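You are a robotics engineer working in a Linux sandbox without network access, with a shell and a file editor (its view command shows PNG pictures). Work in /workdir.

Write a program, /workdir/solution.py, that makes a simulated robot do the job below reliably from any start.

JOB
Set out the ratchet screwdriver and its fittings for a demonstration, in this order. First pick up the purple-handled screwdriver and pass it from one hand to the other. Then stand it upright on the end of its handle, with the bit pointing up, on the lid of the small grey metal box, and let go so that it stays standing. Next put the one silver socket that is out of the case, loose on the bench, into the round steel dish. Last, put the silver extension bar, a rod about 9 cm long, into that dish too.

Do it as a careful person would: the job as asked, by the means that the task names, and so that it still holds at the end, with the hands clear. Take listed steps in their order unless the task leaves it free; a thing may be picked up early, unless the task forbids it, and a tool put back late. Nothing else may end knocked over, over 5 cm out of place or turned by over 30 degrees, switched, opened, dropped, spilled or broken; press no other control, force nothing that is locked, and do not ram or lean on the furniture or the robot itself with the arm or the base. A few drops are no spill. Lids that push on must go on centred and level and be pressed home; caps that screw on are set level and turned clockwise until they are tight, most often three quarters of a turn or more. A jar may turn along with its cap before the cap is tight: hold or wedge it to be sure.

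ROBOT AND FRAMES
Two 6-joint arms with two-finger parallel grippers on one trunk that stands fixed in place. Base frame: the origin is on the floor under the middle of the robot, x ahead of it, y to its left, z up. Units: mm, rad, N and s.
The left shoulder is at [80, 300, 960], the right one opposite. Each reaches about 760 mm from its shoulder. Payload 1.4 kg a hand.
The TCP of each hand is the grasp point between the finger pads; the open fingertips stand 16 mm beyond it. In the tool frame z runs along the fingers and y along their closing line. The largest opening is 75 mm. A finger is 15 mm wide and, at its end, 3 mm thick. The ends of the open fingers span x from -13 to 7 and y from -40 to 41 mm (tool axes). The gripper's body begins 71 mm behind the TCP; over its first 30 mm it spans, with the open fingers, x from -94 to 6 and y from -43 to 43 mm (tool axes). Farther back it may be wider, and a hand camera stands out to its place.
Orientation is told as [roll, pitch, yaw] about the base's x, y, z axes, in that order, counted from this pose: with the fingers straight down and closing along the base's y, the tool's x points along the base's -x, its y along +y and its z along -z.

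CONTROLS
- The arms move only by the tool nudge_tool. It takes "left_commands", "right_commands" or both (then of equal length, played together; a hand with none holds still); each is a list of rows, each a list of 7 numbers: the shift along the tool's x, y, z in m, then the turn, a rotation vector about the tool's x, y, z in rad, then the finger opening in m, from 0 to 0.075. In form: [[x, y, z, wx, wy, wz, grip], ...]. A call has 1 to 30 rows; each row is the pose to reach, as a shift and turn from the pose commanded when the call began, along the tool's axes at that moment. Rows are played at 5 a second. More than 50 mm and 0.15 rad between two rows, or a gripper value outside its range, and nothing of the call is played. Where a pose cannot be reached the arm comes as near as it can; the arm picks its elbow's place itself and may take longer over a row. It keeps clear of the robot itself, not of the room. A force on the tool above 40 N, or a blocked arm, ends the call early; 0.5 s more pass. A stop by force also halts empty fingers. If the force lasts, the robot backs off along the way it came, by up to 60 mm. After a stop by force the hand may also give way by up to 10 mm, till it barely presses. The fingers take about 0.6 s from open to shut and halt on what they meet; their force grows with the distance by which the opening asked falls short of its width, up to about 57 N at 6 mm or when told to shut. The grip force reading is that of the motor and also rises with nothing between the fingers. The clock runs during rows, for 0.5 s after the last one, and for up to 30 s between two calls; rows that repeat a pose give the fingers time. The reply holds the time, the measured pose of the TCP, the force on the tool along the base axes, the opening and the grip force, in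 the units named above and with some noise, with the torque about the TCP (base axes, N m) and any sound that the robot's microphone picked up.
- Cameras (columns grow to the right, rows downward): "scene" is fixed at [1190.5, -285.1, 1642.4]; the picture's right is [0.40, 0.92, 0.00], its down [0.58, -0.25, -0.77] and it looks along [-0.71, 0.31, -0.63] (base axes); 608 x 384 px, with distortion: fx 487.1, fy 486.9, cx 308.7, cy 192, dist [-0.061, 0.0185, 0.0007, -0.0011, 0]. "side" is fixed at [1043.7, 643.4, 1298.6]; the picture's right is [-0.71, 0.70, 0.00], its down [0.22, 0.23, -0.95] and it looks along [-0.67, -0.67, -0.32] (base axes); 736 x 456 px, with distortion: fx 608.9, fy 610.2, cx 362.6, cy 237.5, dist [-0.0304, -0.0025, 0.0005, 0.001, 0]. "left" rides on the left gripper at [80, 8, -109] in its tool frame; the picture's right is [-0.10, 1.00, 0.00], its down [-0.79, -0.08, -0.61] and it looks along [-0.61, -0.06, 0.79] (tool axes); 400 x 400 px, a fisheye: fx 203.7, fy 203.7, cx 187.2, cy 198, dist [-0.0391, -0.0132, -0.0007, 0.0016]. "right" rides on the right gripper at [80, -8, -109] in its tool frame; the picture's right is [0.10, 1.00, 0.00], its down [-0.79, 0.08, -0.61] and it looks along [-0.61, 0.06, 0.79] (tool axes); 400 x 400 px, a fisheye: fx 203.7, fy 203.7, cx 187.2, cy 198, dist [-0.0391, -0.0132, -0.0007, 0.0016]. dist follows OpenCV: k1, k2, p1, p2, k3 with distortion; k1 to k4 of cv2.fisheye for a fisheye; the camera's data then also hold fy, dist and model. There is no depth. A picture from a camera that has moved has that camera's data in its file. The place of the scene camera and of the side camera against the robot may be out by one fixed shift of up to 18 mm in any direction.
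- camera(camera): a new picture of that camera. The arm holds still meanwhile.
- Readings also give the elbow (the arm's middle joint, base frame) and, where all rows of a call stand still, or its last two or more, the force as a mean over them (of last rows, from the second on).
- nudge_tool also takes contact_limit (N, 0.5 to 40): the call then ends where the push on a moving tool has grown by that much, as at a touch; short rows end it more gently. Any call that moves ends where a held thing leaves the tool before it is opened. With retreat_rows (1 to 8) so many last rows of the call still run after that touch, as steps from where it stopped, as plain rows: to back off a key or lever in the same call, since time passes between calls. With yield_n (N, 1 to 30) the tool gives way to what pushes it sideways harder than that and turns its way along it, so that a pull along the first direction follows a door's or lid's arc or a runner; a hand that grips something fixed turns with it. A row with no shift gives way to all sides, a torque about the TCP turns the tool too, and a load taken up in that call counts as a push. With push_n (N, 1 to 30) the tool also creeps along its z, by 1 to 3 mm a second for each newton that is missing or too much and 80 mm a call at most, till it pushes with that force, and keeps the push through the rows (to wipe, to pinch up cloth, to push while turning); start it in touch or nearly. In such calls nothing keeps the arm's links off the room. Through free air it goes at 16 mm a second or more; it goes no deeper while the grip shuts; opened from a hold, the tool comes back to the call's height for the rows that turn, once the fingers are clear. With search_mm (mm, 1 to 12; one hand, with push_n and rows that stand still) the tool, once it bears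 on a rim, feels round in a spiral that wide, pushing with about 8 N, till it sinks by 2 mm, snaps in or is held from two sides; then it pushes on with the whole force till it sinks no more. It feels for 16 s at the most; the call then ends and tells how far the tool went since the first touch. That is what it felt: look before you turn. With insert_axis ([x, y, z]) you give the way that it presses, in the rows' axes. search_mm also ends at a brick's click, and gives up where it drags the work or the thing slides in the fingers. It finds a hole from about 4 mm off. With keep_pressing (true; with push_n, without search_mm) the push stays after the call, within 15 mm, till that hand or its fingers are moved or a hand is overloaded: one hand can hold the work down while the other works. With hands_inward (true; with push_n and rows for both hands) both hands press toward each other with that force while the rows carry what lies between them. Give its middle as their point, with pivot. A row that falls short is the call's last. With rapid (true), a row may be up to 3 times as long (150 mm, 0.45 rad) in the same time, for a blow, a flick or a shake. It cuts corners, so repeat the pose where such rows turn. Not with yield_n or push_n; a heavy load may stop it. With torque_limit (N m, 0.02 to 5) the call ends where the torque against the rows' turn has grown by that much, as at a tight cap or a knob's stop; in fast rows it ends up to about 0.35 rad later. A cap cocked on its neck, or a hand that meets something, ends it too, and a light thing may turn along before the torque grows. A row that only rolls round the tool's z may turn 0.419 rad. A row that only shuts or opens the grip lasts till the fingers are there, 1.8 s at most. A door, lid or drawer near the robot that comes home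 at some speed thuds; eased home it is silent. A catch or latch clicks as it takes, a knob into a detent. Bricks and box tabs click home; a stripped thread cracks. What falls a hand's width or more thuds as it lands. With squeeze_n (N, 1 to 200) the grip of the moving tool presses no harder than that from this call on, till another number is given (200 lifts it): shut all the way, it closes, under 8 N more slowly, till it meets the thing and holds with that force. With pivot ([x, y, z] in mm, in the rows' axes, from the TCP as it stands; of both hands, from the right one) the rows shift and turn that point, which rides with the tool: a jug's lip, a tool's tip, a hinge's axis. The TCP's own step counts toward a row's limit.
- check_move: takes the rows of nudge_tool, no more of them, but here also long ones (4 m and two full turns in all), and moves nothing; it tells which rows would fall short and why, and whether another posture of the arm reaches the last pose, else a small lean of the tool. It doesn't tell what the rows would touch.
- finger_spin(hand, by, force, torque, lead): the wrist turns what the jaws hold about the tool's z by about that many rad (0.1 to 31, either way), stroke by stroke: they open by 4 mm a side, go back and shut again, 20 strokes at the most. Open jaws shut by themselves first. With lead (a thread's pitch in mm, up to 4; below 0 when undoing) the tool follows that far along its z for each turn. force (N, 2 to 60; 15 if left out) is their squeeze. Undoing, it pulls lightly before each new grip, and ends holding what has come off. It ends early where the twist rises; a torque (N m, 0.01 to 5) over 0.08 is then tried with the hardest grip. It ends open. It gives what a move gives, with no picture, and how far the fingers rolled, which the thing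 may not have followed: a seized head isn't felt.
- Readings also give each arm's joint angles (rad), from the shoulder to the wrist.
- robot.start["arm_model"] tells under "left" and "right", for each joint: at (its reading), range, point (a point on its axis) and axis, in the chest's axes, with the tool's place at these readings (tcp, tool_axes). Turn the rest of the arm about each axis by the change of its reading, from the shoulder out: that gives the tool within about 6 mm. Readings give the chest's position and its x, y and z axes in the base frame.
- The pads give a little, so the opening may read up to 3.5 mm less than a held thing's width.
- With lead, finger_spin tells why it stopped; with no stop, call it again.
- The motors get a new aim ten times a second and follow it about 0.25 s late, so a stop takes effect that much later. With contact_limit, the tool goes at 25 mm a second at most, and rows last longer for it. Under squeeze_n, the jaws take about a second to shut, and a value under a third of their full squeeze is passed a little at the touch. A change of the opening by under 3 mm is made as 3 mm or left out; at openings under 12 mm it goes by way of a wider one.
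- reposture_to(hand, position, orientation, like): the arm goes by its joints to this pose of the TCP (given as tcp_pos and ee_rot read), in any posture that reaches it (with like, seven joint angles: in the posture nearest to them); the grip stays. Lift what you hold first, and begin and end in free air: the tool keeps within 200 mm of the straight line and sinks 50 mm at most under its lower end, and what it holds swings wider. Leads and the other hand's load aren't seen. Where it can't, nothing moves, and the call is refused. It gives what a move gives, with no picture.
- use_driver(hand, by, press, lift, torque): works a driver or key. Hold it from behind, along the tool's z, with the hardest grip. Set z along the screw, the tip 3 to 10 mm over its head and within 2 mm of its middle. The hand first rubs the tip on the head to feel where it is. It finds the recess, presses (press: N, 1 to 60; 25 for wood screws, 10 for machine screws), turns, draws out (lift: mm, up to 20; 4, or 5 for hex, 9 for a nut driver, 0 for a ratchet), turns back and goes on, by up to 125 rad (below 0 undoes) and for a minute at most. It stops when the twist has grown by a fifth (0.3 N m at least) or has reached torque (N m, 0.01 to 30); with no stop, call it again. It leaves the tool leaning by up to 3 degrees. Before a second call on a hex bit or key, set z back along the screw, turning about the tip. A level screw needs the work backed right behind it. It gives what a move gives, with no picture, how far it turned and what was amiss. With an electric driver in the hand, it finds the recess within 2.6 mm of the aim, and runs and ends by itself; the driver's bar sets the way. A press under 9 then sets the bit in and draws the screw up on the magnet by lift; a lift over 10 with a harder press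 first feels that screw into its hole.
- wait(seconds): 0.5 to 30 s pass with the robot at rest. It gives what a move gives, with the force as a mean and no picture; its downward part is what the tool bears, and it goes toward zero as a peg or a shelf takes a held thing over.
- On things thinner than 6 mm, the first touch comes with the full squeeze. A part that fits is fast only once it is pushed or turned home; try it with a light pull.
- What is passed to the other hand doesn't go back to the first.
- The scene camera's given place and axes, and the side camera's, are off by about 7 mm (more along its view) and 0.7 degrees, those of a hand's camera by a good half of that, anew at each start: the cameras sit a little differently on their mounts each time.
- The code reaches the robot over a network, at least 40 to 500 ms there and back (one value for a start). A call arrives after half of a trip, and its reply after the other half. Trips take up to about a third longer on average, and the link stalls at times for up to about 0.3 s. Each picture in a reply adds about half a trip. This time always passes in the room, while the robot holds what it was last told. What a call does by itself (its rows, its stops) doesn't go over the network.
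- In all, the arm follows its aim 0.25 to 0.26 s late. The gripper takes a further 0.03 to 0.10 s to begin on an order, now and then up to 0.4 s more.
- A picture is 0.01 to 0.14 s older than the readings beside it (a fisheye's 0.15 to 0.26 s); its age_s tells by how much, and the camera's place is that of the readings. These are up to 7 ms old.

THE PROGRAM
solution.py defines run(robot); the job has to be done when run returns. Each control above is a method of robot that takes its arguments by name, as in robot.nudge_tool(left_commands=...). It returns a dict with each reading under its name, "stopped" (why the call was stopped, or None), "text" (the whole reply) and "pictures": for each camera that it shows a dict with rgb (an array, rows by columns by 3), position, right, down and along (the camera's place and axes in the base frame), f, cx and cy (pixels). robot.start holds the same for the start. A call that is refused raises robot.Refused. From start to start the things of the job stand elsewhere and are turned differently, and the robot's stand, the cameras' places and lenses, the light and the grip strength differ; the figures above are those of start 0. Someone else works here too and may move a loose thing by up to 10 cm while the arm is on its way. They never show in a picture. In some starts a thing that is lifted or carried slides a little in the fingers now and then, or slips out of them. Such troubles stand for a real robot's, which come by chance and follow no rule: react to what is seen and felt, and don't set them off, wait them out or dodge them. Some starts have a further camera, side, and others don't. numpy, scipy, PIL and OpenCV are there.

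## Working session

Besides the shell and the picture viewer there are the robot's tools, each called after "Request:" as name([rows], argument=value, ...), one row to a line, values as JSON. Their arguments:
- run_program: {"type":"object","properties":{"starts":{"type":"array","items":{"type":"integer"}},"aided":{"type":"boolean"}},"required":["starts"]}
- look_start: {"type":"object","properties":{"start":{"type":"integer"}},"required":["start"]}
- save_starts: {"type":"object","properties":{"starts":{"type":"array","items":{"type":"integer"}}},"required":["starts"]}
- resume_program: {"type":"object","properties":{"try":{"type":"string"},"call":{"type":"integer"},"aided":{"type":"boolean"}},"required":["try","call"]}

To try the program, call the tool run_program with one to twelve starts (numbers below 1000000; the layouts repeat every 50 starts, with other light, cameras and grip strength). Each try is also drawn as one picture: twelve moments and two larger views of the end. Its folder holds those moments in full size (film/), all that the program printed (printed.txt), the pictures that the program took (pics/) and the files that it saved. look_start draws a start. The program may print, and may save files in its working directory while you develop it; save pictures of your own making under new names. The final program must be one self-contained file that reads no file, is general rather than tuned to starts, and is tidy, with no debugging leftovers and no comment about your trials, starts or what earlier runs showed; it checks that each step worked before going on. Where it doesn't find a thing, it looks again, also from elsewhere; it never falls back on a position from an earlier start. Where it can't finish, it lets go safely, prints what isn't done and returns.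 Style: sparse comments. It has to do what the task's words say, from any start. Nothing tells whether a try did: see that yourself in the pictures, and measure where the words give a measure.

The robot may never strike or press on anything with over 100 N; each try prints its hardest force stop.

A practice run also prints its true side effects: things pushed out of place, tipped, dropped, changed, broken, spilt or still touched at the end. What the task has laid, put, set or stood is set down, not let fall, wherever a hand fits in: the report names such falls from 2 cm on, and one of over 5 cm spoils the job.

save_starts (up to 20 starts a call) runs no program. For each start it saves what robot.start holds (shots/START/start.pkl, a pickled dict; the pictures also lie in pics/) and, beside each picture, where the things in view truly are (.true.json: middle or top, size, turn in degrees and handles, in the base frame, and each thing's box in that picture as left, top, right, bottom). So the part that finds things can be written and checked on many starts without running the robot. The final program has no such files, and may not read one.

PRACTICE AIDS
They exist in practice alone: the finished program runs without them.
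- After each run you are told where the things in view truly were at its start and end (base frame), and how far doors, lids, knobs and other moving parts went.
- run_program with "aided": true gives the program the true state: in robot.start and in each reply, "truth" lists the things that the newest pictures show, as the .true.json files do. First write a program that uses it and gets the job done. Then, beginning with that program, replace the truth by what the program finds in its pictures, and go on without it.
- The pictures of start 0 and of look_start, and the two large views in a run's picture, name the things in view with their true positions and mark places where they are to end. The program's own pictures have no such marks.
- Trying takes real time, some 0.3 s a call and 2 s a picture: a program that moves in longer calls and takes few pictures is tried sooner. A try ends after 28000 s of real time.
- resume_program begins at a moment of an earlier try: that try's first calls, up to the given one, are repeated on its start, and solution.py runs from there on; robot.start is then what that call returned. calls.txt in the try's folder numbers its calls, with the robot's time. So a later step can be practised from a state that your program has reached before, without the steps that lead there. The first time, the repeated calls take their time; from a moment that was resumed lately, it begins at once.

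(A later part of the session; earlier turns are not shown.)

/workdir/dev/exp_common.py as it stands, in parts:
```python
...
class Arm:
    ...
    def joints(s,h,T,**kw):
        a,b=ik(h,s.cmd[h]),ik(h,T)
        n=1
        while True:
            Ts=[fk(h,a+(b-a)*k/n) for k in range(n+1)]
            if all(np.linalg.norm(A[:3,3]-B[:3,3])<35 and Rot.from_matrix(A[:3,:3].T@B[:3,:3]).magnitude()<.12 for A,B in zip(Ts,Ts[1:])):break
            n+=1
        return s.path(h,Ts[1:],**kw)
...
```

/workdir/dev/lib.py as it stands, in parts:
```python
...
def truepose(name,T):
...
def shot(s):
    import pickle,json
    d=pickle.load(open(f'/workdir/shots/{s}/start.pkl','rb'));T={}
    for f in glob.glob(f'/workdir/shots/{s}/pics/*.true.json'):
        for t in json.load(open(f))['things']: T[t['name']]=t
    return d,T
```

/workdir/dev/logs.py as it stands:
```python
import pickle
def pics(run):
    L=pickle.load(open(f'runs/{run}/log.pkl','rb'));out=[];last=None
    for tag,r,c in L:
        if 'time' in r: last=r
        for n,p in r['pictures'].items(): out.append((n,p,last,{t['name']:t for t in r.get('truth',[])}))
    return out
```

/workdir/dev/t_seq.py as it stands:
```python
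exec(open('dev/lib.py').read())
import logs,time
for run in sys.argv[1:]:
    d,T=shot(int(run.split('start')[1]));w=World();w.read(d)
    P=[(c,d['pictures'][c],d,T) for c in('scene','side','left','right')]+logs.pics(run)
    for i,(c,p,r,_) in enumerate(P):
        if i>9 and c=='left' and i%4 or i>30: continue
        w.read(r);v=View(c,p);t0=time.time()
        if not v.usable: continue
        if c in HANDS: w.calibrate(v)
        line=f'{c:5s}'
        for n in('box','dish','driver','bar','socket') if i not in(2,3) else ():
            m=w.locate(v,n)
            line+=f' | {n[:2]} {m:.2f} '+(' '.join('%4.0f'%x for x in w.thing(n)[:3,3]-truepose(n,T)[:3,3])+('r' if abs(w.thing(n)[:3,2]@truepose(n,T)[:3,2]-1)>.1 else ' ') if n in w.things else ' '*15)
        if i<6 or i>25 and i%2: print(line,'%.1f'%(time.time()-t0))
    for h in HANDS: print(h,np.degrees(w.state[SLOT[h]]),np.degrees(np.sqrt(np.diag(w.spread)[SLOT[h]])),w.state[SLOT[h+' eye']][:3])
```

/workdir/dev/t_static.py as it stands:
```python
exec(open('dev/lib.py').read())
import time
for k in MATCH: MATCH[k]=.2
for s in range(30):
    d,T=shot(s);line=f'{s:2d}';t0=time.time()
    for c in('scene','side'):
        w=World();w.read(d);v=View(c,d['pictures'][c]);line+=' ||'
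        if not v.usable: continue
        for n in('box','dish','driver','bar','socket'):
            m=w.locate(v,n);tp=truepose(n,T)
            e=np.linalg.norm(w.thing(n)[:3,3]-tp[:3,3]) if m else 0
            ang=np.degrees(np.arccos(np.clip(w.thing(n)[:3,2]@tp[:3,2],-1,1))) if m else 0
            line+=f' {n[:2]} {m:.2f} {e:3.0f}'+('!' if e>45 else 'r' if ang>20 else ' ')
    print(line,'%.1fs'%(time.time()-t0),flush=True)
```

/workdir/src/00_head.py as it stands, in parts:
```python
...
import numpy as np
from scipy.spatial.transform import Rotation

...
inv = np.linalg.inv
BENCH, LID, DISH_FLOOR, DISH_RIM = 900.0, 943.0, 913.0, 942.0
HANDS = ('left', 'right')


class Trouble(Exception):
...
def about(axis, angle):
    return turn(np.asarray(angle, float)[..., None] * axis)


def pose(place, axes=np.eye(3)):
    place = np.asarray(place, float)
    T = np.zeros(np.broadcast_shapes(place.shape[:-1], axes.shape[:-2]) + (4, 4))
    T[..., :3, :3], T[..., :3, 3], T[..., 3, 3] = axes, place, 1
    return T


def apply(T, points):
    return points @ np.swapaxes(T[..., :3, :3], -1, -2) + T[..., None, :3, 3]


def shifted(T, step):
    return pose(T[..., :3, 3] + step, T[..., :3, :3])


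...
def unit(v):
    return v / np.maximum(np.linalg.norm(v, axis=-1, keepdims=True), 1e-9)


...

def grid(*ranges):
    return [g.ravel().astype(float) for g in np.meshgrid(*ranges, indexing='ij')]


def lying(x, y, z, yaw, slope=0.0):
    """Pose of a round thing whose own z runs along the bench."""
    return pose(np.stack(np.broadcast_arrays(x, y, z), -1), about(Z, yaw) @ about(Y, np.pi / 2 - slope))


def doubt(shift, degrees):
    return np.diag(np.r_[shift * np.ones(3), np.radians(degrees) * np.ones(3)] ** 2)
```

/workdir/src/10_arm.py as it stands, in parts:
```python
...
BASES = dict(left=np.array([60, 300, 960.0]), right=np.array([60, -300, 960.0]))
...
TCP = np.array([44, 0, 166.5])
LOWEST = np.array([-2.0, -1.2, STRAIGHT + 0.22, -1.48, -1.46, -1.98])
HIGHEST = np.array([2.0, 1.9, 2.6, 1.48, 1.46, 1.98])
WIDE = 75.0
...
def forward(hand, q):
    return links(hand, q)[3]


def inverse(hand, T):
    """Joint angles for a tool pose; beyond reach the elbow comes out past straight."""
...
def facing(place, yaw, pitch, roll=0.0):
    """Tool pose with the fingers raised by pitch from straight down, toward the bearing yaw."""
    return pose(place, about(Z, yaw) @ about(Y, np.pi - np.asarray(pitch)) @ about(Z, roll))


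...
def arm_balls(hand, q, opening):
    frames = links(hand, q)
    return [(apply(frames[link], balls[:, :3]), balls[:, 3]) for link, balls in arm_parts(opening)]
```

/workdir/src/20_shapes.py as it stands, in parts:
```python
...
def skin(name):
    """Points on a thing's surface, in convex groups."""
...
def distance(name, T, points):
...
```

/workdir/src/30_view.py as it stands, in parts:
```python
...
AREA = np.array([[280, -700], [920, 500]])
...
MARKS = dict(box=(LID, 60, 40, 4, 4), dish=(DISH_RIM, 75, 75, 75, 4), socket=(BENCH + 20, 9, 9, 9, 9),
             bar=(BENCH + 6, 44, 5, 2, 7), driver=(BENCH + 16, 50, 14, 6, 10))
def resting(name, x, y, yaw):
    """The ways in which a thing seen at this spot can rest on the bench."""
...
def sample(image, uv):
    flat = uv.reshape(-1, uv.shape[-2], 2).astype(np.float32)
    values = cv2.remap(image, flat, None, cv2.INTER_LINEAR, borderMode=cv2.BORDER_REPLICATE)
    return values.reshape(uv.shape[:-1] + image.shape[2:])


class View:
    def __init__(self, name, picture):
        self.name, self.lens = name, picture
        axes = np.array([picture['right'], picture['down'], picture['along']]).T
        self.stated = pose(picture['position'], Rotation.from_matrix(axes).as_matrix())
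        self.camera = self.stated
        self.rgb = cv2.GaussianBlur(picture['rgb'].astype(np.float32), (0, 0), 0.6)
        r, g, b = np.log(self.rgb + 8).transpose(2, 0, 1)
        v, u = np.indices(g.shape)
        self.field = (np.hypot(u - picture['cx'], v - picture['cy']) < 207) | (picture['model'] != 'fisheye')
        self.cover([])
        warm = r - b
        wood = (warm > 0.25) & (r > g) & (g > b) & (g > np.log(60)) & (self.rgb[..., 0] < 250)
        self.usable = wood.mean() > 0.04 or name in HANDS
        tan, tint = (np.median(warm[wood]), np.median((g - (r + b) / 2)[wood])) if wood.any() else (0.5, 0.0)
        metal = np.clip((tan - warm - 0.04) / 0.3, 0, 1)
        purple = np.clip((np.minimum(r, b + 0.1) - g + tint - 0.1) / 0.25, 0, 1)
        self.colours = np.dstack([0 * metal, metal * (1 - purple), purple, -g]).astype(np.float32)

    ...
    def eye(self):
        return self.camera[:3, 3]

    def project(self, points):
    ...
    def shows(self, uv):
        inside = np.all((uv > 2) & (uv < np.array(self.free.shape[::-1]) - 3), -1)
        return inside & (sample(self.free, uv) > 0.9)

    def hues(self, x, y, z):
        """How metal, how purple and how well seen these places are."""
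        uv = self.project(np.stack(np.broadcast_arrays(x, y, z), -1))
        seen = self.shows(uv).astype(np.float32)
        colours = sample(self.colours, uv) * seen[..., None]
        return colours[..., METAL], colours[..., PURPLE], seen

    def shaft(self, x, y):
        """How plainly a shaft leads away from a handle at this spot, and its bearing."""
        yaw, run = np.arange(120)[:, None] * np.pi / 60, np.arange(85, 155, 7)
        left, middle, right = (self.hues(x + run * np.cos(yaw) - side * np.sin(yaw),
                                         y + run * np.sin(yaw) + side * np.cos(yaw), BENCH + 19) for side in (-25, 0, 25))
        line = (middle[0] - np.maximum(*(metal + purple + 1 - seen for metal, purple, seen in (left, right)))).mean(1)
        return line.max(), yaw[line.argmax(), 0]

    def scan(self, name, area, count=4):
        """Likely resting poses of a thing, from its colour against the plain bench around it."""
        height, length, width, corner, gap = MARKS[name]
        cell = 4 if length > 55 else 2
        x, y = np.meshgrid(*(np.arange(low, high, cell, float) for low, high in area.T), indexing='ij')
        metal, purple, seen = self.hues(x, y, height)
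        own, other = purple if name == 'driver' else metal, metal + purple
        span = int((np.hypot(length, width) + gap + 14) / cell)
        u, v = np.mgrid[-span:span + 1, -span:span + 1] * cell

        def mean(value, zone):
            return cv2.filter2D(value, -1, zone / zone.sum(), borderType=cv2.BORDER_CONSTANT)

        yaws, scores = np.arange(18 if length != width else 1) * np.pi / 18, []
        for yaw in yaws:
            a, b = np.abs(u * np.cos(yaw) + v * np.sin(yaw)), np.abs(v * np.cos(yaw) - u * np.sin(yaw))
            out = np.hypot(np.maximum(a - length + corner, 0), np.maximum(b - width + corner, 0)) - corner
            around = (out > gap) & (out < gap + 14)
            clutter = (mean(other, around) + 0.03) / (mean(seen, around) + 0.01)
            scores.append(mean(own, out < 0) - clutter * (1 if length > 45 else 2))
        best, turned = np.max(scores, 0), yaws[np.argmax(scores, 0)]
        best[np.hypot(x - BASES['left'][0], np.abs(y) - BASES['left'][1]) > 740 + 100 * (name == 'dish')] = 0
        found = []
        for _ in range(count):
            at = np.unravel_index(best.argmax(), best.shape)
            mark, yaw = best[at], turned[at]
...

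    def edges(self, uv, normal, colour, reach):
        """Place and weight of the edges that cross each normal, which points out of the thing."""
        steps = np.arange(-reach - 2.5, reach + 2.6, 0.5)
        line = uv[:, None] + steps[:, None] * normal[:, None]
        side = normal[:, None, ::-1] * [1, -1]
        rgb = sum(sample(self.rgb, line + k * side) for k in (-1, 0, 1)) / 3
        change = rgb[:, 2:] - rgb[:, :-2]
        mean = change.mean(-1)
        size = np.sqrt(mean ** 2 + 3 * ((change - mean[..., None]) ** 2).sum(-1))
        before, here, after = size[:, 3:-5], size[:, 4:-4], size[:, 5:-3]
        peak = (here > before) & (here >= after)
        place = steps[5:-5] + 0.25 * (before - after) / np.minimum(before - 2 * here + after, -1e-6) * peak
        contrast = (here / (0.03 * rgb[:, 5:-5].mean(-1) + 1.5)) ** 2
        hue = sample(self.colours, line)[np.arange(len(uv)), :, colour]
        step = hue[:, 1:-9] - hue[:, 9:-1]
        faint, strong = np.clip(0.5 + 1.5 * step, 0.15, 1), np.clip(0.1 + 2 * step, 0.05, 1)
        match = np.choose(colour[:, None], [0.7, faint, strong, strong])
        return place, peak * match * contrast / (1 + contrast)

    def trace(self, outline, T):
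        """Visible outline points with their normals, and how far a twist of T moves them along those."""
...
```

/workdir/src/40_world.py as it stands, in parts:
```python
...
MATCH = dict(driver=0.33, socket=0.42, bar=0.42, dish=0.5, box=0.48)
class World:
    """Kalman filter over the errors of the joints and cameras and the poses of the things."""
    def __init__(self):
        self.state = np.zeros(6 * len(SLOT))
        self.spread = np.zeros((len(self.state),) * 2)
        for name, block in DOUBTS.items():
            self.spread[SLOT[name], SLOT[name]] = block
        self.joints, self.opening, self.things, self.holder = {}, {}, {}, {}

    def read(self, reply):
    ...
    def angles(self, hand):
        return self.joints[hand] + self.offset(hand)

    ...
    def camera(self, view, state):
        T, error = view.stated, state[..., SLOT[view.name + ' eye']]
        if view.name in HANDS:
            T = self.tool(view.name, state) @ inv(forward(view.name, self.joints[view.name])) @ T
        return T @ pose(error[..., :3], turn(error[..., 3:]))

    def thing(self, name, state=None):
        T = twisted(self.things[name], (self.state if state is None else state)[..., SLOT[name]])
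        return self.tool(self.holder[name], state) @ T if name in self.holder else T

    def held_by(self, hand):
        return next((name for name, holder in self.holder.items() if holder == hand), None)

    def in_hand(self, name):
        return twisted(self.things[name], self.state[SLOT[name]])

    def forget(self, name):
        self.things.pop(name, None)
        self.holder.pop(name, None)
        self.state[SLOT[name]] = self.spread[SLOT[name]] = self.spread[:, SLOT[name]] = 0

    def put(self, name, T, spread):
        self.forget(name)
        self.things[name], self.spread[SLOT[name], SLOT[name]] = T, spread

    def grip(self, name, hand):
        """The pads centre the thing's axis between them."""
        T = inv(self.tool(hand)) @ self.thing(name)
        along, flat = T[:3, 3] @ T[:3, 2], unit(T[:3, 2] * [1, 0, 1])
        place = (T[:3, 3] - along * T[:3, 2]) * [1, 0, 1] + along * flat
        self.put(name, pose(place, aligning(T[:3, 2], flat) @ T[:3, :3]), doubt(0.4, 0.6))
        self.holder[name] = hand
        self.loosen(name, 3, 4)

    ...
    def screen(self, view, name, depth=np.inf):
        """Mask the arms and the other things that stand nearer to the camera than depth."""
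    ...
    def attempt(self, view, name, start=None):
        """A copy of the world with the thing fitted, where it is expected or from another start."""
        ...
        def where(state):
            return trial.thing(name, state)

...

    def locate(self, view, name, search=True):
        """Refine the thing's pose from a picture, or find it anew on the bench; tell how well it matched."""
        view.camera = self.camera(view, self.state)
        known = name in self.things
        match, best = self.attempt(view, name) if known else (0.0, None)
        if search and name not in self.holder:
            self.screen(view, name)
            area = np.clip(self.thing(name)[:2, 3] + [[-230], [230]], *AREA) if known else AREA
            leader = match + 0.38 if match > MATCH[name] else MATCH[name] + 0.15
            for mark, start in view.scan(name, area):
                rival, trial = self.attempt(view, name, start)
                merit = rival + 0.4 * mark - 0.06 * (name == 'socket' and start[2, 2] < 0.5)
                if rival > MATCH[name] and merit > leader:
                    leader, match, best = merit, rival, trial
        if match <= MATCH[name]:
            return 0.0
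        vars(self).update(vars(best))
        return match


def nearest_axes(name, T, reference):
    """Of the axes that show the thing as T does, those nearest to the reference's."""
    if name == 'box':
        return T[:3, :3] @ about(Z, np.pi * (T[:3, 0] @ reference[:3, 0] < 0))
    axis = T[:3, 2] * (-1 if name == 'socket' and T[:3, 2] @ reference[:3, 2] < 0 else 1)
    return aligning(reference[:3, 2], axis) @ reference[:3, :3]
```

View /tmp/a.png

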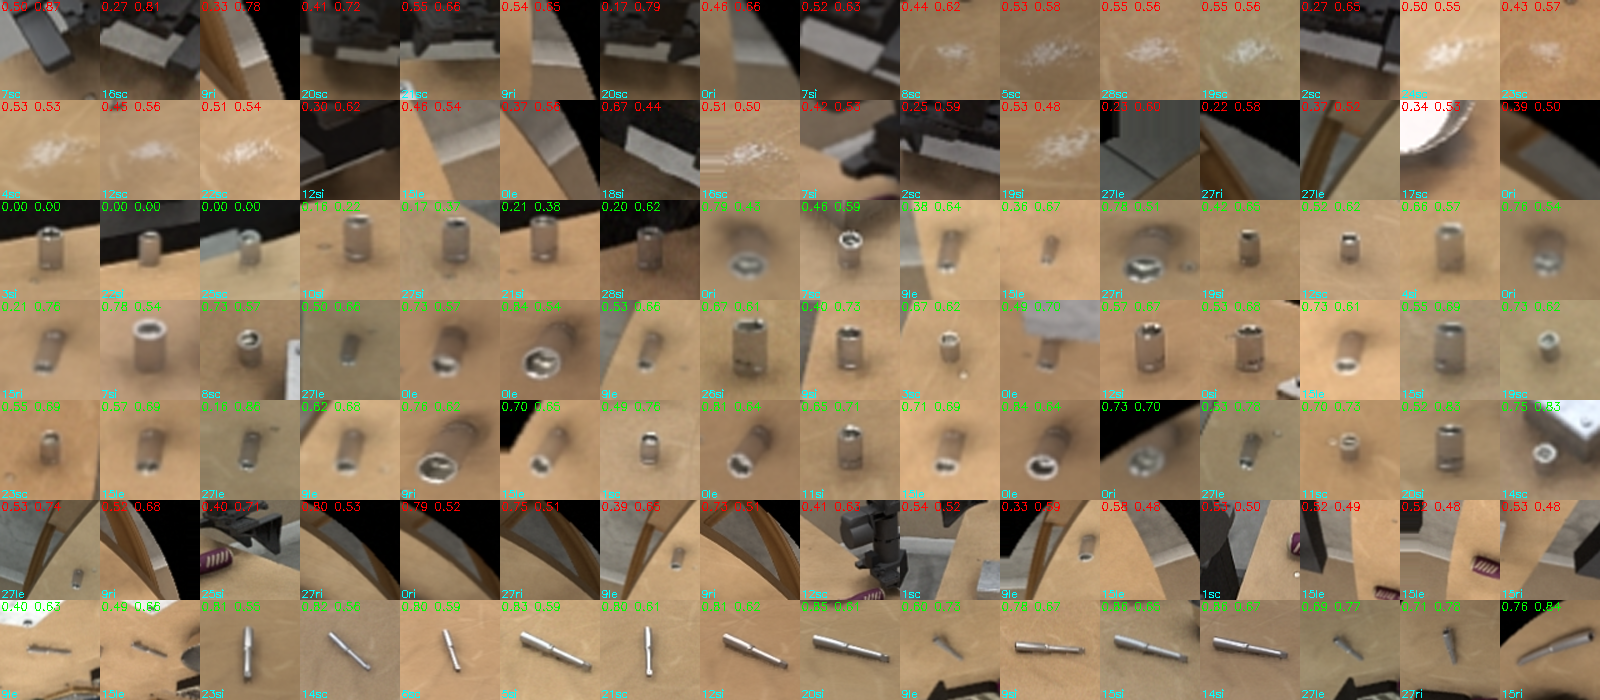

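```bash
cd /workdir; python3 - <<'E'
s=open('src/30_view.py').read()
a=s.index("    def hues(");b=s.index("    def edges(")
s=s[:a]+'''    def hues(self, x, y, z):
        """How metal, purple and dark these places are, and whether they are seen."""
        uv = self.project(np.stack(np.broadcast_arrays(x, y, z), -1))
        seen = self.shows(uv).astype(np.float32)
        return *np.moveaxis(sample(self.colours, uv)[..., METAL:], -1, 0) * seen, seen

    def brink(self):
        """Where the bench's near edge runs."""
        x, y = np.meshgrid(np.arange(AREA[0, 0], 390, 3.0), np.arange(*AREA[:, 1], 8.0), indexing='ij')
        metal, purple, dark, seen = self.hues(x, y, BENCH)
        plain = (seen * (metal + purple < 0.3) * (dark < 0.6)).sum(1)
        return x[(seen.sum(1) > 10) & (plain < 0.4 * seen.sum(1)), 0].max(initial=AREA[0, 0])

    def shaft(self, x, y):
        """How plainly a shaft leads away from a handle at this spot, and its bearing."""
        yaw, run = np.arange(120)[:, None] * np.pi / 60, np.arange(85, 155, 7)
        left, middle, right = (self.hues(x + run * np.cos(yaw) - side * np.sin(yaw),
                                         y + run * np.sin(yaw) + side * np.cos(yaw), BENCH + 19) for side in (-25, 0, 25))
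        line = (middle[0] - np.maximum(*(metal + purple + 1 - seen for metal, purple, _, seen in (left, right)))).mean(1)
        return line.max(), yaw[line.argmax(), 0]

    def scan(self, name, area):
        """Likely resting poses of a thing, from its colour against the plain bench around it."""
        height, length, width, corner, gap = MARKS[name]
        cell = 4 if length > 55 else 2
        x, y = np.meshgrid(*(np.arange(low, high, cell, float) for low, high in area.T), indexing='ij')
        metal, purple, dark, seen = self.hues(x, y, height)
        brink = self.brink()
        seen *= x + (x - self.eye[0]) * (height - BENCH) / max(self.eye[2] - height, 1) > brink
        span = int((np.hypot(length, width) + gap + 14) / cell)
        u, v = np.mgrid[-span:span + 1, -span:span + 1] * cell

        def mean(value, zone):
            return cv2.filter2D(value, -1, zone / zone.sum(), borderType=cv2.BORDER_CONSTANT)

        yaws, scores = np.arange(18 if length != width else 1) * np.pi / 18, []
        for yaw in yaws:
            a, b = np.abs(u * np.cos(yaw) + v * np.sin(yaw)), np.abs(v * np.cos(yaw) - u * np.sin(yaw))
            out = np.hypot(np.maximum(a - length + corner, 0), np.maximum(b - width + corner, 0)) - corner
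            around = (out > gap) & (out < gap + 14)
            share = mean(seen, around) + 0.01
            clutter = (mean((metal + purple) * seen, around) + 0.03) / share
            scores.append(mean(purple if name == 'driver' else metal, out < 0) - clutter * (1 if length > 45 else 2))
        best, turned = np.max(scores, 0), yaws[np.argmax(scores, 0)]
        if name == 'socket':
            best = np.minimum(best, 3 * (cv2.dilate(dark, np.uint8(out < 0)) - mean(dark * seen, around) / share))
        reach = np.hypot(x - BASES['left'][0], np.abs(y) - BASES['left'][1])
        best[(x < brink + 5) | (reach > 740 + 100 * (name == 'dish'))] = 0
        found = []
        for _ in range(4):
            at = np.unravel_index(best.argmax(), best.shape)
            mark, yaw = best[at], turned[at]
            if name == 'driver':
                line, yaw = self.shaft(x[at], y[at])
                mark = min(mark, line)
            if mark > 0.2:
                found += [(mark, T) for T in resting(name, x[at], y[at], yaw)]
            best[np.hypot(x - x[at], y - y[at]) < length + 10] = 0
        return found

'''+s[b:]
s=s.replace("""        tan, tint = (np.median(warm[wood]), np.median((g - (r + b) / 2)[wood])) if wood.any() else (0.5, 0.0)
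""","""        tan, tint, light = (np.median(c[wood]) if wood.any() else 0.0 for c in (warm, g - (r + b) / 2, g))
""")
s=s.replace("purple, -g])","purple, light - g])")
open('src/30_view.py','w').write(s)
E
sed -i 's/\[:32 if n==.socket. else 16\]/[:16]/; s/48 if n==.socket. else 16/16/' dev/t_gal.py; export OMP_NUM_THREADS=1; time python3 dev/t_gal.py
```

```text
socket 93 missed 28 false 75 true merit [0.79 0.86 0.9  0.96]
bar 119 missed 1 false 121 true merit [0.84 0.9  0.95 1.  ]
real	3m31.334s
user	3m29.985s
sys	0m1.804s
```

View /tmp/a.png

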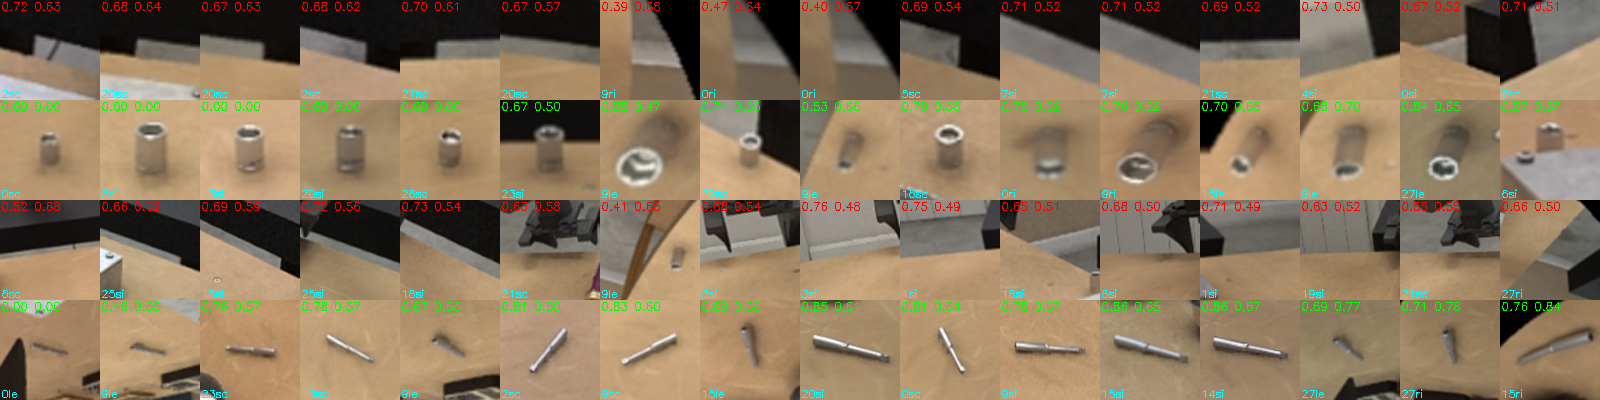

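```bash
cd /workdir; python3 - <<'E'
s=open('src/30_view.py').read()
s=s.replace("""            scores.append(mean(purple if name == 'driver' else metal, out < 0) - clutter * (1 if length > 45 else 2))
""","""            own = purple if name == 'driver' else metal * (seen if length < 45 else 1)
            scores.append(mean(own, out < 0) - clutter * (1 if length > 45 else 2))
""")
s=s.replace("max(self.eye[2] - height, 1) > brink\n","max(self.eye[2] - height, 1) > brink + 4\n")
open('src/30_view.py','w').write(s)
E
(OMP_NUM_THREADS=1 python3 dev/t_gal.py > /tmp/gal.txt 2>&1 &) ; sleep 1; python3 - <<'E'
exec(open('dev/lib.py').read())
for s in range(30):
    d,T=shot(s);print(s,*[f"{n[:2]} {truepose(n,T)[:2,3].round().astype(int).tolist()}" for n in OUTLINES],sep='  ')
E
```

```text
0  dr [399, -350]  so [446, -9]  ba [624, -69]  di [717, 225]  bo [480, 150]
1  dr [349, -300]  so [466, 23]  ba [574, -19]  di [584, 273]  bo [430, 200]
2  dr [399, -300]  so [515, 107]  ba [624, -19]  di [726, 194]  bo [480, 200]
3  dr [399, -400]  so [403, -86]  ba [624, -119]  di [790, 57]  bo [480, 100]
4  dr [399, -300]  so [475, -76]  ba [624, -19]  di [768, 136]  bo [480, 200]
5  dr [399, -300]  so [532, -43]  ba [624, -19]  di [732, 224]  bo [480, 200]
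6  dr [399, -400]  so [455, -51]  ba [624, -119]  di [768, 105]  bo [480, 100]
7  dr [399, -300]  so [548, 124]  ba [624, -19]  di [672, 282]  bo [480, 200]
8  dr [399, -400]  so [549, 25]  ba [624, -119]  di [707, 78]  bo [480, 100]
9  dr [399, -400]  so [378, -76]  ba [624, -119]  di [625, 143]  bo [480, 100]
10  dr [399, -250]  so [446, 54]  ba [624, 31]  di [673, 283]  bo [480, 250]
11  dr [399, -350]  so [436, -73]  ba [624, -69]  di [761, 108]  bo [480, 150]
12  dr [399, -250]  so [446, -52]  ba [624, 31]  di [802, 221]  bo [480, 250]
13  dr [399, -400]  so [501, -161]  ba [624, -119]  di [733, 40]  bo [480, 100]
14  dr [399, -300]  so [496, 112]  ba [624, -19]  di [791, 145]  bo [480, 200]
15  dr [349, -300]  so [487, -94]  ba [574, -19]  di [645, 115]  bo [430, 200]
16  dr [399, -300]  so [580, 84]  ba [624, -19]  di [723, 129]  bo [480, 200]
17  dr [399, -400]  so [505, -128]  ba [624, -119]  di [637, 134]  bo [480, 100]
18  dr [399, -500]  so [382, -147]  ba [624, -219]  di [728, 63]  bo [480, 0]
19  dr [399, -300]  so [512, -94]  ba [624, -19]  di [736, 181]  bo [480, 200]
20  dr [399, -400]  so [475, -90]  ba [624, -119]  di [674, 174]  bo [480, 100]
21  dr [399, -350]  so [411, -22]  ba [624, -69]  di [691, 155]  bo [480, 150]
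22  dr [399, -250]  so [364, 114]  ba [624, 31]  di [649, 302]  bo [480, 250]
23  dr [399, -400]  so [389, -132]  ba [624, -119]  di [687, 52]  bo [480, 100]
24  dr [399, -300]  so [517, 111]  ba [624, -19]  di [720, 232]  bo [480, 200]
25  dr [399, -500]  so [368, -223]  ba [624, -219]  di [762, -18]  bo [480, 0]
26  dr [399, -300]  so [601, 92]  ba [624, -19]  di [783, 165]  bo [480, 200]
27  dr [399, -400]  so [402, -126]  ba [624, -119]  di [636, 88]  bo [480, 100]
28  dr [399, -250]  so [388, 185]  ba [624, 31]  di [726, 201]  bo [480, 250]
29  dr [399, -300]  so [552, -74]  ba [624, -19]  di [631, 117]  bo [480, 200]
```

```bash
cd /workdir; cat /tmp/gal.txt; df -h /workdir | tail -1; python3 - <<'E'
s=open('src/00_head.py').read()
s=s.replace('''def grid(''','''def squared(axis, toward):
    """Axes with z along axis and x as near to toward as can be."""
    y = unit(np.cross(axis, toward))
    return np.stack([np.cross(y, axis), y, axis], -1)


def grid(''')
s=s.replace("HANDS = ('left', 'right')\n","HANDS = ('left', 'right')\nOTHER, SIDE = dict(left='right', right='left'), dict(left=1, right=-1)\n")
open('src/00_head.py','w').write(s)
s=open('src/10_arm.py').read()
s=s.replace("STRAIGHT + 0.22","STRAIGHT + 0.25")
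open('src/10_arm.py','w').write(s)
s=open('src/40_world.py').read()
s=s.replace("self.joints, self.opening, self.things, self.holder = {}, {}, {}, {}","self.joints, self.opening, self.things, self.holder, self.merit = {}, {}, {}, {}, {}")
s=s.replace("""        self.things.pop(name, None)
        self.holder.pop(name, None)
""","""        for record in (self.things, self.holder, self.merit):
            record.pop(name, None)
""")
a=s.index("    def locate(");b=s.index("def nearest_axes")
s=s[:a]+'''    def locate(self, view, name, search):
        """Refine the thing's pose from a picture, or find it anew on the bench; tell how well it matched."""
        view.camera = self.camera(view, self.state)
        match, best, area, leader = 0.0, None, AREA, MATCH[name] + 0.2
        if name in self.things:
            match, best = self.attempt(view, name)
            if match > MATCH[name]:
                area, leader = np.clip(self.thing(name)[:2, 3] + [[-170], [170]], *AREA), match + 0.4
            elif view.trace(OUTLINES[name], self.thing(name))[4] < 0.7:
                leader = max(leader, self.merit.get(name, 0))
        if search and name not in self.holder:
            self.screen(view, name)
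            for mark, start in view.scan(name, area):
                rival, trial = self.attempt(view, name, start)
                merit = rival + 0.4 * mark - 0.08 * (name == 'socket' and start[2, 2] < 0.5)
                if rival > MATCH[name] and merit > leader:
                    leader, match, best = merit, rival, trial
                    best.merit[name] = merit
        if match <= MATCH[name]:
            return 0.0
        vars(self).update(vars(best))
        return match


'''+s[b:]
s=s.replace("doubt(0.4, 0.6))","doubt(0.5, 1.0))")
open('src/40_world.py','w').write(s)
E
cat > src/50_plan.py <<'E'
# ---------------------------------------------------------------- planning

STRIDE = np.array([520, 480, 380, 230, 190, 110])
OPENING = dict(driver=WIDE, socket=40, bar=32)
PAD = dict(driver=np.zeros(3), socket=np.array([0, 0, 6.0]), bar=np.array([3, 0, 14.0]))
# A grasp is: place along the thing's axis, angle round it, lean toward its far end, and a sign for which end that is.
USUAL = dict(driver=np.array([76, 0, 0.26, 1]), socket=np.array([0, 0, 0.75, 1]), bar=np.array([24, 0, 0.78, 1]))


def spare(world, hand, q, opening, near=None, lift=0.0):
    """Room in mm, for each set of joint angles: from the limits, the bench, each thing and the other arm.

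    Less room is asked around the thing named near, and what is held counts as raised by lift."""
    groups, load = arm_balls(hand, q, opening), world.held_by(hand)
    tool = forward(hand, q)
    centres, radii = np.concatenate([c for c, _ in groups], 1), np.concatenate([r for _, r in groups])
    radii = radii + np.minimum(1.5 + 0.05 * np.linalg.norm(centres - tool[:, None, :3, 3], axis=-1), 13)
    if load:
        points = apply(tool @ world.in_hand(load), np.vstack(skin(load))) + lift * Z
        centres, radii = np.concatenate([centres, points], 1), np.c_[radii, np.full(points.shape[:2], 3.0)]
    above = centres[..., 2] - BENCH - radii
    tips = np.linalg.norm(centres - tool[:, None, :3, 3], axis=-1) < 20 + opening / 2
    room = [150 * np.minimum(q - LOWEST, HIGHEST - q).min(1), np.where(tips, above + 6, above).min(1)]
    for name in world.things:
        if name != load:
            T = world.thing(name)
            extra = 12 * (name == 'driver' and name != near and T[2, 2] > 0.7) - (name == near)
            room.append((distance(name, T, centres) - radii).min(1) - extra)
    other = OTHER[hand]
    if other in world.joints:
        balls, sizes = map(np.concatenate, zip(*arm_balls(other, world.angles(other), world.opening[other])))
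        gaps = cdist(centres.reshape(-1, 3), balls)
        gaps -= sizes
        room.append((gaps.min(1).reshape(radii.shape) - radii).min(1))
    return np.stack(room, 1)


def strain(world, hand, poses, opening, near=None, lift=0.0, comfort=6.0):
    """Cost of passing through these tool poses: under 100 if all can be reached with room to spare."""
    q = [inverse(hand, T) for T in poses]
    excess = np.max([np.maximum(LOWEST - angles, angles - HIGHEST).max(1) for angles in q], 0)
    cost, within = 1000 + 3000 * excess, excess < 0
    if within.any():
        room = np.min([spare(world, hand, angles[within], opening, near, lift) for angles in q], 0)
        cost[within] = 8 * (np.clip(1 - room / comfort, 0, 1) ** 2).sum(1)
        cost[within] += (room.min(1) < 0) * (100 + 10 * np.minimum(-room.min(1), 80))
    return cost


def cheapest(cost, low, high, count=1200):
    """Random search that narrows in on the cheapest choice within the bounds."""
    rng = np.random.default_rng(0)
    low, high = np.array(low, float), np.array(high, float)
    tries = rng.uniform(low, high, (count, len(low)))
    values = cost(tries)
    for _ in range(9):
        order = np.argsort(values)[:24]
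        a, b, c = (tries[order[rng.integers(24, size=count // 8)]] for _ in range(3))
        fresh = np.clip(a + 0.6 * (b - c) + rng.normal(0, 0.015, a.shape) * (high - low), low, high)
        tries, values = np.vstack([tries[order], fresh]), np.r_[values[order], cost(fresh)]
    return tries[values.argmin()], values.min()


def route(world, hand, goal, opening, near=None):
    """Joint waypoints to the goal that keep well clear of everything."""
    start, rng = world.angles(hand), np.random.default_rng(0)
    ends = spare(world, hand, np.array([start, goal]), opening, near)
    wanted = np.r_[0, 45, np.full(ends.shape[1] - 2, 20)]

    def length(a, b):
        return np.linalg.norm((a - b) * STRIDE, axis=-1)

    def clear(a, b, slack):
        q = np.linspace(a, b, 3 + int(length(a, b) / 14))
        asked = np.minimum(*(room + 0.12 * length(q, end)[:, None] for room, end in zip(ends, (start, goal))))
        return (spare(world, hand, q, opening, near) > np.minimum(asked - 2, wanted) - slack).all()

    for slack in (0, 8):
        if clear(start, goal, slack):
            return [goal]
        ways = [[end] + [via for via in end + rng.normal(size=(90, 6)) * rng.uniform(0.05, 0.45, (90, 1))
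                         if clear(end, via, slack)] for end in (start, goal)]
        pairs = sorted(((a, b) for a in ways[0] for b in ways[1]),
                       key=lambda p: length(start, p[0]) + length(*p) + length(p[1], goal))
        for a, b in pairs[:40] + pairs[40::max(len(pairs) // 250, 1)]:
            if clear(a, b, slack):
                return [a, b, goal]
    raise Trouble(f'the {hand} arm has no clear way')


def radial(axis, toward, around, lean):
    """Tool axes for gripping across an axis, coming in along toward, turned round the axis by around."""
    return squared(axis, toward) @ about(Z, around) @ about(Y, np.pi / 2 - lean)


def grasp(name, T, choice):
    along, around, lean, sign = np.moveaxis(choice, -1, 0)
    if np.abs(T[..., 2, 2]).max() > 0.7:
        axes, point = radial(Z, X, around, lean - np.pi / 2), T[..., :3, 3] + 3 * Z
    else:
        axis = T[..., :3, 2] * np.where(sign > 0, 1, -1)[..., None]
        axes = radial(axis, -Z, around, lean)
        point = T[..., :3, 3] + along[..., None] * (T[..., :3, 2] if name == 'driver' else -axis)
    tool = pose(point - axes @ PAD[name], axes)
    tips = np.stack(grid((-6, 7), (-1, 1), [16.3]), 1) * [1, OPENING[name] / 2 + 3, 1]
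    return shifted(tool, np.maximum(BENCH + 1.3 - apply(tool, tips)[..., 2].min(-1), 0)[..., None] * Z)


def backed(T, height):
    """The tool drawn up and a little back from a pose."""
    return shifted(T, height * (Z - 0.4 * T[..., :3, 2] * [1, 1, 0]))


def plan_grasp(world, hand, name):
    T = world.thing(name)
    low, high = dict(driver=([72, -0.05, 0, -1], [80, 0.05, 0.7, 1]), socket=([0, -0.05, 0, -1], [0, 0.05, 0.9, 1]),
                     bar=([0, -0.05, 0, -1], [30, 0.05, 0.92, 1]))[name]
    if abs(T[2, 2]) > 0.7:
        low, high = [0, -np.pi, 0, 1], [0, np.pi, 0.95, 1]

    def cost(choice):
        tool, away = grasp(name, T, choice), choice - USUAL[name]
        habit = 0.15 * np.abs(away[:, 0]) + 14 * np.abs(away[:, 2]) + 40 * (name == 'driver') * (choice[:, 3] <= 0)
        habit += 300 * tool[:, 2, 1] ** 2 + 1.5 * inverse(hand, tool)[:, 4] ** 2
        return habit + strain(world, hand, [backed(tool, h) for h in (0, 25, 60)], OPENING[name], name)

    return cheapest(cost, low, high)


def holding(world, hand, name, tool):
    """The world as it will be once the thing is taken from this tool pose."""
    after = copy.deepcopy(world)
    after.put(name, inv(tool) @ world.thing(name), doubt(1, 1))
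    after.holder[name] = hand
    return after


def over_dish(world, name, choice):
    """Tool pose for letting go, and the held thing's surface there."""
    yaw, pitch, roll, dx, dy, height = np.moveaxis(choice, -1, 0)
    tool = facing(np.zeros(3), yaw, pitch, roll)
    points = apply(tool @ world.in_hand(name), np.vstack(skin(name)))
    middle, dish = points.mean(-2), world.thing('dish')[:3, 3]
    step = np.stack([dish[0] + dx - middle[..., 0], dish[1] + dy - middle[..., 1],
                     DISH_FLOOR + height - points[..., 2].min(-1)], -1)
    return shifted(tool, step), points + step[..., None, :]


def plan_release(world, hand, name):
    """Where in the dish the thing can be let go lowest; the cost is mostly its fall in mm."""
    dish, radius = world.thing('dish')[:2, 3], SECTIONS[name][0][2]
    bearing = np.arctan2(*(dish - BASES[hand][:2])[::-1])

    def cost(choice):
        tool, points = over_dish(world, name, choice)
        stray = np.linalg.norm(points[..., :2] - dish, axis=-1).max(1)
        fall = points[..., 2].mean(1) - DISH_FLOOR - (12.5 if name == 'socket' else radius)
        habit = np.maximum(fall, choice[:, 5]) + 4 * choice[:, 2] ** 2 + 30 * np.maximum(stray - 65, 0)
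        if name == 'socket':
            habit += 0.06 * np.maximum(38 - np.abs(choice[:, 4] * np.cos(bearing) - choice[:, 3] * np.sin(bearing)), 0)
        return habit + 0.6 * strain(world, hand, [backed(tool, h) for h in (0, 20, 45)], 2 * radius + 14, 'dish', 8, 4)

    return cheapest(cost, [bearing - 1.4, 0.2, -0.7, -55, -55, 0], [bearing + 1.4, 1.4, 0.7, 55, 55, 38], 3200)


def plan_stow(world, name):
    """The hand that should take the thing, and whether it should put it in the dish itself."""
    options = []
    for hand in HANDS:
        apart = alone(world, hand)
        choice, cost = plan_grasp(apart, hand, name)
        if cost < 100:
            after = holding(apart, hand, name, grasp(name, world.thing(name), choice))
            options.append((cost + plan_release(after, hand, name)[1], hand, True))
            near, far = (np.linalg.norm(world.thing('dish')[:3, 3] - BASES[h]) for h in (OTHER[hand], hand))
            if near < far:
                options.append((cost + 22 + np.clip(0.35 * (near - 660), 0, 60), hand, False))
    return min(options, default=(1000, None, False))


def alone(world, hand):
    """The world without the other arm, which can make way."""
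    apart = copy.deepcopy(world)
    del apart.joints[OTHER[hand]]
    return apart


def on_bench(world, name, choice):
    """Tool pose that lays the held thing at a spot, turned as wanted, and the thing's pose there."""
    x, y, yaw = np.moveaxis(choice, -1, 0)
    held, hand = world.in_hand(name), world.holder[name]
    down = -world.tool(hand)[2, :3]
    if abs(held[:3, 2] @ down) > 0.7 and name == 'socket':
        own = pose(held[:3, 3], squared(-np.sign(held[:3, 2] @ down) * held[:3, 2], Z))
        rest = pose(np.stack([x, y, 0 * x + BENCH + 12.5], -1), about(Z, yaw))
    else:
        own = pose(held[:3, 3], squared(held[:3, 2], Z))
        rest = lying(x, y, *dict(driver=(BENCH + 15, yaw, 0.03), bar=(BENCH + 5.8, yaw, -0.03), socket=(BENCH + 9, yaw))[name])
    return shifted(rest @ inv(own), 0.7 * Z), rest


def plan_relay(world, hand, name, taker):
    """A free spot on the bench where the taker gets a good hold of the thing."""
    later = alone(world, taker)
    later.forget(name)

    def cost(choice):
        tool, rest = on_bench(world, name, choice)
        usual = USUAL[name] + choice[:, 2:] * [0, rest[0, 2, 2] > 0.7, 0, 0]
        hold, points = grasp(name, rest, usual), apply(rest, np.vstack(skin(name)))
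        crowd = sum(np.maximum(45 - distance(other, later.thing(other), points).min(1), 0) for other in later.things)
        edge = np.maximum(420 - points[..., 0].min(1), 0) + np.maximum(points[..., 0].max(1) - 690, 0)
        return (crowd + edge + 0.01 * np.linalg.norm(tool[:, :3, 3] - world.tool(hand)[:3, 3], axis=1)
                + strain(world, hand, [tool, backed(tool, 60)], OPENING[name], None, 12, 12)
                + strain(later, taker, [hold, backed(hold, 60)], OPENING[name], None, 0, 12))

    return cheapest(cost, [400, -420, -np.pi], [640, 420, np.pi], 3200)


def plumb(world, foot, yaw):
    """Tool pose that holds the screwdriver upright with its butt at foot."""
    held = world.in_hand('driver')
    return pose(foot, about(Z, yaw)) @ inv(pose(held[:3, 3], squared(held[:3, 2], Z)))


def lid_point(world, spot):
    return apply(world.thing('box'), np.r_[spot, LID - BENCH][None])[0]


def plan_spot(world):
    """The place on the lid, near its middle, where the screwdriver least hinders the rest of the job."""
    def cost(spot):
        after = copy.deepcopy(world)
        after.put('driver', pose(lid_point(world, spot)), doubt(1, 1))
        return sum(plan_stow(after, name)[0] for name in ('socket', 'bar') if name in world.things)

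    free = copy.deepcopy(world)
    free.forget('driver')
    best, least = (0, 0), cost((0, 0))
    if least > 6 + sum(plan_stow(free, name)[0] for name in ('socket', 'bar') if name in world.things):
        for spot in ((-26, -10), (-26, 10), (26, -10), (26, 10)):
            value = cost(spot) + 4
            if value < least:
                best, least = spot, value
    return best


def plan_stand(world, hand, spot):
    def cost(choice):
        tool = plumb(world, lid_point(world, spot), choice[:, 0])
        poses = [tool, shifted(tool, 40 * Z)] + [tool @ pose(-back * Z) for back in (35, 75)]
        return strain(world, hand, poses, WIDE, 'box', 12, 15) + 4 * (choice[:, 0] + 0.35 * SIDE[hand]) ** 2

    return cheapest(cost, [-2], [2], 200)


def second_hold(world, giver, tool, choice):
    """The taker's tool pose on the handle, across from the giver's."""
    along, around, lean = np.moveaxis(choice, -1, 0)
    T = tool @ world.in_hand('driver')
    axes = radial(T[..., :3, 2], -tool[..., :3, 2], around * SIDE[giver], lean)
    return pose(T[..., :3, 3] + along[..., None] * T[..., :3, 2], axes)


ACROSS = np.array([32, -0.26, -0.35])


def plan_offer(world, giver):
    """The giver's tool pose that offers the screwdriver, bit up, low over the bench."""
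    held, side = world.in_hand('driver'), SIDE[giver]
    own, apart = pose(held[:3, 3], squared(held[:3, 2], Z)), alone(world, giver)
    later = alone(world, OTHER[giver])
    later.forget('driver')

    def offer(choice):
        return pose(choice[..., :3], about(X, side * choice[..., 3]) @ about(Z, -side * choice[..., 4])) @ inv(own)

    def cost(choice):
        tool = offer(choice)
        hold = second_hold(world, giver, tool, ACROSS)
        habit = np.abs(choice - [430, 0, 985, 0.26, 1.4]) @ [0.05, 0.02, 0.15, 10, 10]
        return (habit + strain(apart, giver, [tool, tool @ pose(-90 * Z)], WIDE, None, 0, 35)
                + strain(later, OTHER[giver], [hold, hold @ pose(-90 * Z)], WIDE, None, 0, 35))

    choice, value = cheapest(cost, [380, -90, 980, 0.05, 1.1], [480, 90, 1060, 0.45, 1.6])
    return offer(choice), value


def plan_take(world, taker):
    giver = OTHER[taker]

    def cost(choice):
        hold = second_hold(world, giver, world.tool(giver), choice)
        return (np.abs(choice - ACROSS) @ [0.6, 8, 25] + strain(world, taker, [hold @ pose(-90 * Z)], WIDE, 'driver')
                + strain(world, taker, [hold, hold @ pose(-20 * Z)], 42, 'driver'))

    return cheapest(cost, [22, -0.7, -0.5], [42, 0.7, -0.2], 400)


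def plan_view(world, hand, target, bearing, span):
    """A tool pose whose camera sees the target from about that bearing and that far."""
    def tool(choice):
        yaw, pitch, dip, far = np.moveaxis(choice, -1, 0)
        sight = about(Z, yaw) @ about(Y, dip) @ X
        return facing(target - far[..., None] * sight, yaw, pitch) @ pose([-80, 0, 109])

    def cost(choice):
        rise = np.pi / 2 - choice[:, 1] - choice[:, 2]
        habit = 30 * (choice[:, 0] - bearing) ** 2 + 0.08 * np.abs(choice[:, 3] - span) + 60 * (rise - 0.3) ** 2
        return habit + 10 * (choice[:, 2] - 0.3) ** 2 + strain(world, hand, [tool(choice)], WIDE, None, 0, 35)

    choice, value = cheapest(cost, [bearing - 1, 0.2, 0, span - 30], [bearing + 1, 1.5, 0.9, span + 160], 600)
    return tool(choice), value


E
sed -i 's/^from scipy.spatial.transform import Rotation/from scipy.spatial.distance import cdist\nfrom scipy.spatial.transform import Rotation/' src/00_head.py
cat > dev/t_plan.py <<'E'
exec(open('dev/lib.py').read())
import time
for s in map(int,sys.argv[1:]):
    d,T=shot(s);w=World();w.read(d);t0=time.time()
    for n in OUTLINES: w.put(n,truepose(n,T),doubt(1,1))
    for h in HANDS: w.joints[h]=inverse(h,facing([330,330*SIDE[h],1090],-.35*SIDE[h],.6))
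    c,v=plan_grasp(w,'right','driver');line=f'{s} drv {c} {v:.0f}'
    spot=plan_spot(w);line+=f' spot {spot} {time.time()-t0:.0f}s'
    u=holding(w,'right','driver',grasp('driver',w.thing('driver'),c));O,v=plan_offer(u,'right');u.joints['right']=inverse('right',O)
    c,v2=plan_take(u,'left');line+=f' offer {u.thing("driver")[:3,3].round()} {v:.0f} take {c} {v2:.0f}'
    H=second_hold(u,'right',O,c);u=holding(u,'left','driver',H);u.joints['right']=w.joints['right']
    c,v=plan_stand(u,'left',spot);line+=f' stand {c} {v:.0f}'
    foot=lid_point(w,spot);u.joints['left']=inverse('left',plumb(u,foot,c[0]))
    for b in(1.57,.5):
        V,v=plan_view(u,'right',foot+90*Z,c[0]+b,240);line+=f' view {np.degrees(np.arctan2(V[1,2],V[0,2])-c[0]):.0f} {v:.0f}'
    w.put('driver',pose(foot),doubt(1,1));line+='\n    '
    for n in('socket','bar'):
        v,h,direct=plan_stow(w,n);line+=f' | {n} {h} {direct} {v:.0f}'
        if h is None: continue
        c,v=plan_grasp(w,h,n);u=holding(w,h,n,grasp(n,w.thing(n),c));u.joints[h]=inverse(h,backed(grasp(n,w.thing(n),c),60));line+=f' {c} {v:.0f}'
        if direct: c,v=plan_release(u,h,n);line+=f' rel {c.round(1)} {v:.0f}'
        else: c,v=plan_relay(u,h,n,OTHER[h]);line+=f' relay {c.round(1)} {v:.0f}'
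        w.forget(n)
    print(line,flush=True)
E
export OMP_NUM_THREADS=1; (python3 dev/t_plan.py 0 3 12 18 > /tmp/p1.txt 2>&1 &); python3 dev/t_plan.py 2 13 22 25 ; sleep 20; cat /tmp/p1.txt
```

```text
socket 97 missed 5 false 23 true merit [0.73 0.84 0.89 0.93]
bar 119 missed 2 false 41 true merit [0.85 0.9  0.95 1.  ]
/dev/vda        252G  1.7G   80G   3% /
2 drv [76.   -0.    0.26  0.37] 1 spot (0, 0) 5s offer [398.   3. 986.] 4 take [41.83 -0.02 -0.35] 22 stand [-0.39] 1 view 89 1 view 42 6
     | socket left True 3 [0.   0.8  0.75 1.  ] 1 rel [-0.4  0.9  0.   3.6 29.6  0. ] 2 | bar left True 4 [23.93 -0.02  0.85  1.  ] 1 rel [-0.5  0.9  0.  -2.8  6.8  1.6] 3
13 drv [76.03 -0.    0.26  0.46] 1 spot (0, 0) 3s offer [398.   3. 986.] 4 take [42.   -0.02 -0.35] 22 stand [-0.35] 1 view 91 1 view 42 6
     | socket left True 12 [ 0.   -0.82  0.78  1.  ] 0 rel [ -0.6   1.    0.1 -24.5  31.4   9.2] 12 | bar right True 27 [24.1   0.    0.78  0.66] 0 rel [  0.5   1.1  -0.2 -19.9  -6.6  14.9] 27
22 drv [76.    0.    0.26  0.24] 1 spot (0, 0) 5s offer [429.  13. 991.] 4 take [35.48 -0.01 -0.32] 16 stand [-0.48] 3 view 91 0 view 48 6
     | socket left True 1 [ 0.   -0.54  0.75  1.  ] 0 rel [-0.1  0.8 -0.   9.6 38.2  0. ] 1 | bar left True 1 [24.   -0.    0.78  0.59] 0 rel [ -0.4   0.7  -0.   -9.5 -14.6   0. ] 1
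25 drv [76.02  0.    0.26  0.86] 1 spot (0, 0) 4s offer [430.  -4. 992.] 3 take [22.   -0.   -0.35] 19 stand [-0.35] 133 view 89 0 view 37 7
     | socket right True 21 [0.   0.25 0.75 1.  ] 0 rel [  0.4   1.1  -0.1 -39.5 -34.3  16.3] 21 | bar right True 29 [23.97  0.    0.78  0.68] 0 rel [  0.4   1.1   0.2 -17.8 -11.7  15.7] 29
0 drv [76.   -0.    0.26  1.  ] 1 spot (0, 0) 3s offer [398.   4. 986.] 4 take [42.   -0.01 -0.35] 23 stand [-0.35] 1 view 91 1 view 42 6
     | socket left True 1 [ 0.   -0.69  0.75  1.  ] 0 rel [ -0.4   0.9   0.   -9.5 -36.4   0. ] 1 | bar right False 24 [23.98  0.    0.78  0.72] 0 relay [592.4 -77.6  -0.4] 4
3 drv [76.03 -0.    0.26  0.46] 1 spot (0, 0) 4s offer [391.  -7. 993.] 5 take [40.75 -0.   -0.36] 21 stand [-0.35] 1 view 91 0 view 43 6
     | socket left True 28 [ 0.   -0.83  0.75  1.  ] 0 rel [ -0.5   1.1   0.5 -36.2  36.7  23.3] 28 | bar right False 61 [24.1   0.    0.78  0.66] 0 relay [ 568.5 -114.9   -0.7] 4
12 drv [76.    0.    0.26  0.24] 1 spot (26, 10) 11s offer [410.  -1. 988.] 3 take [38.2  -0.   -0.33] 18 stand [-0.4] 1 view 92 0 view 44 6
     | socket left True 24 [ 0.   -0.73  0.75  1.  ] 0 rel [ -0.4   1.1  -0.2 -45.8  13.   19.2] 24 | bar left True 31 [24.   -0.    0.78  0.59] 0 rel [ -0.4   1.1  -0.3 -16.7   3.6  18. ] 31
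18 drv [76.02  0.    0.26  0.86] 1 spot (0, 0) 4s offer [430. -15. 988.] 2 take [38.21  0.   -0.33] 18 stand [-0.35] 1 view 90 0 view 38 7
     | socket left True 4 [ 0.   -0.92  0.75  1.  ] 0 rel [ -0.4   1.   -0.  -26.    1.5   0. ] 4 | bar right True 32 [23.97  0.    0.78  0.68] 0 rel [  0.7   1.1  -0.4 -15.2 -13.3  19.3] 32
```

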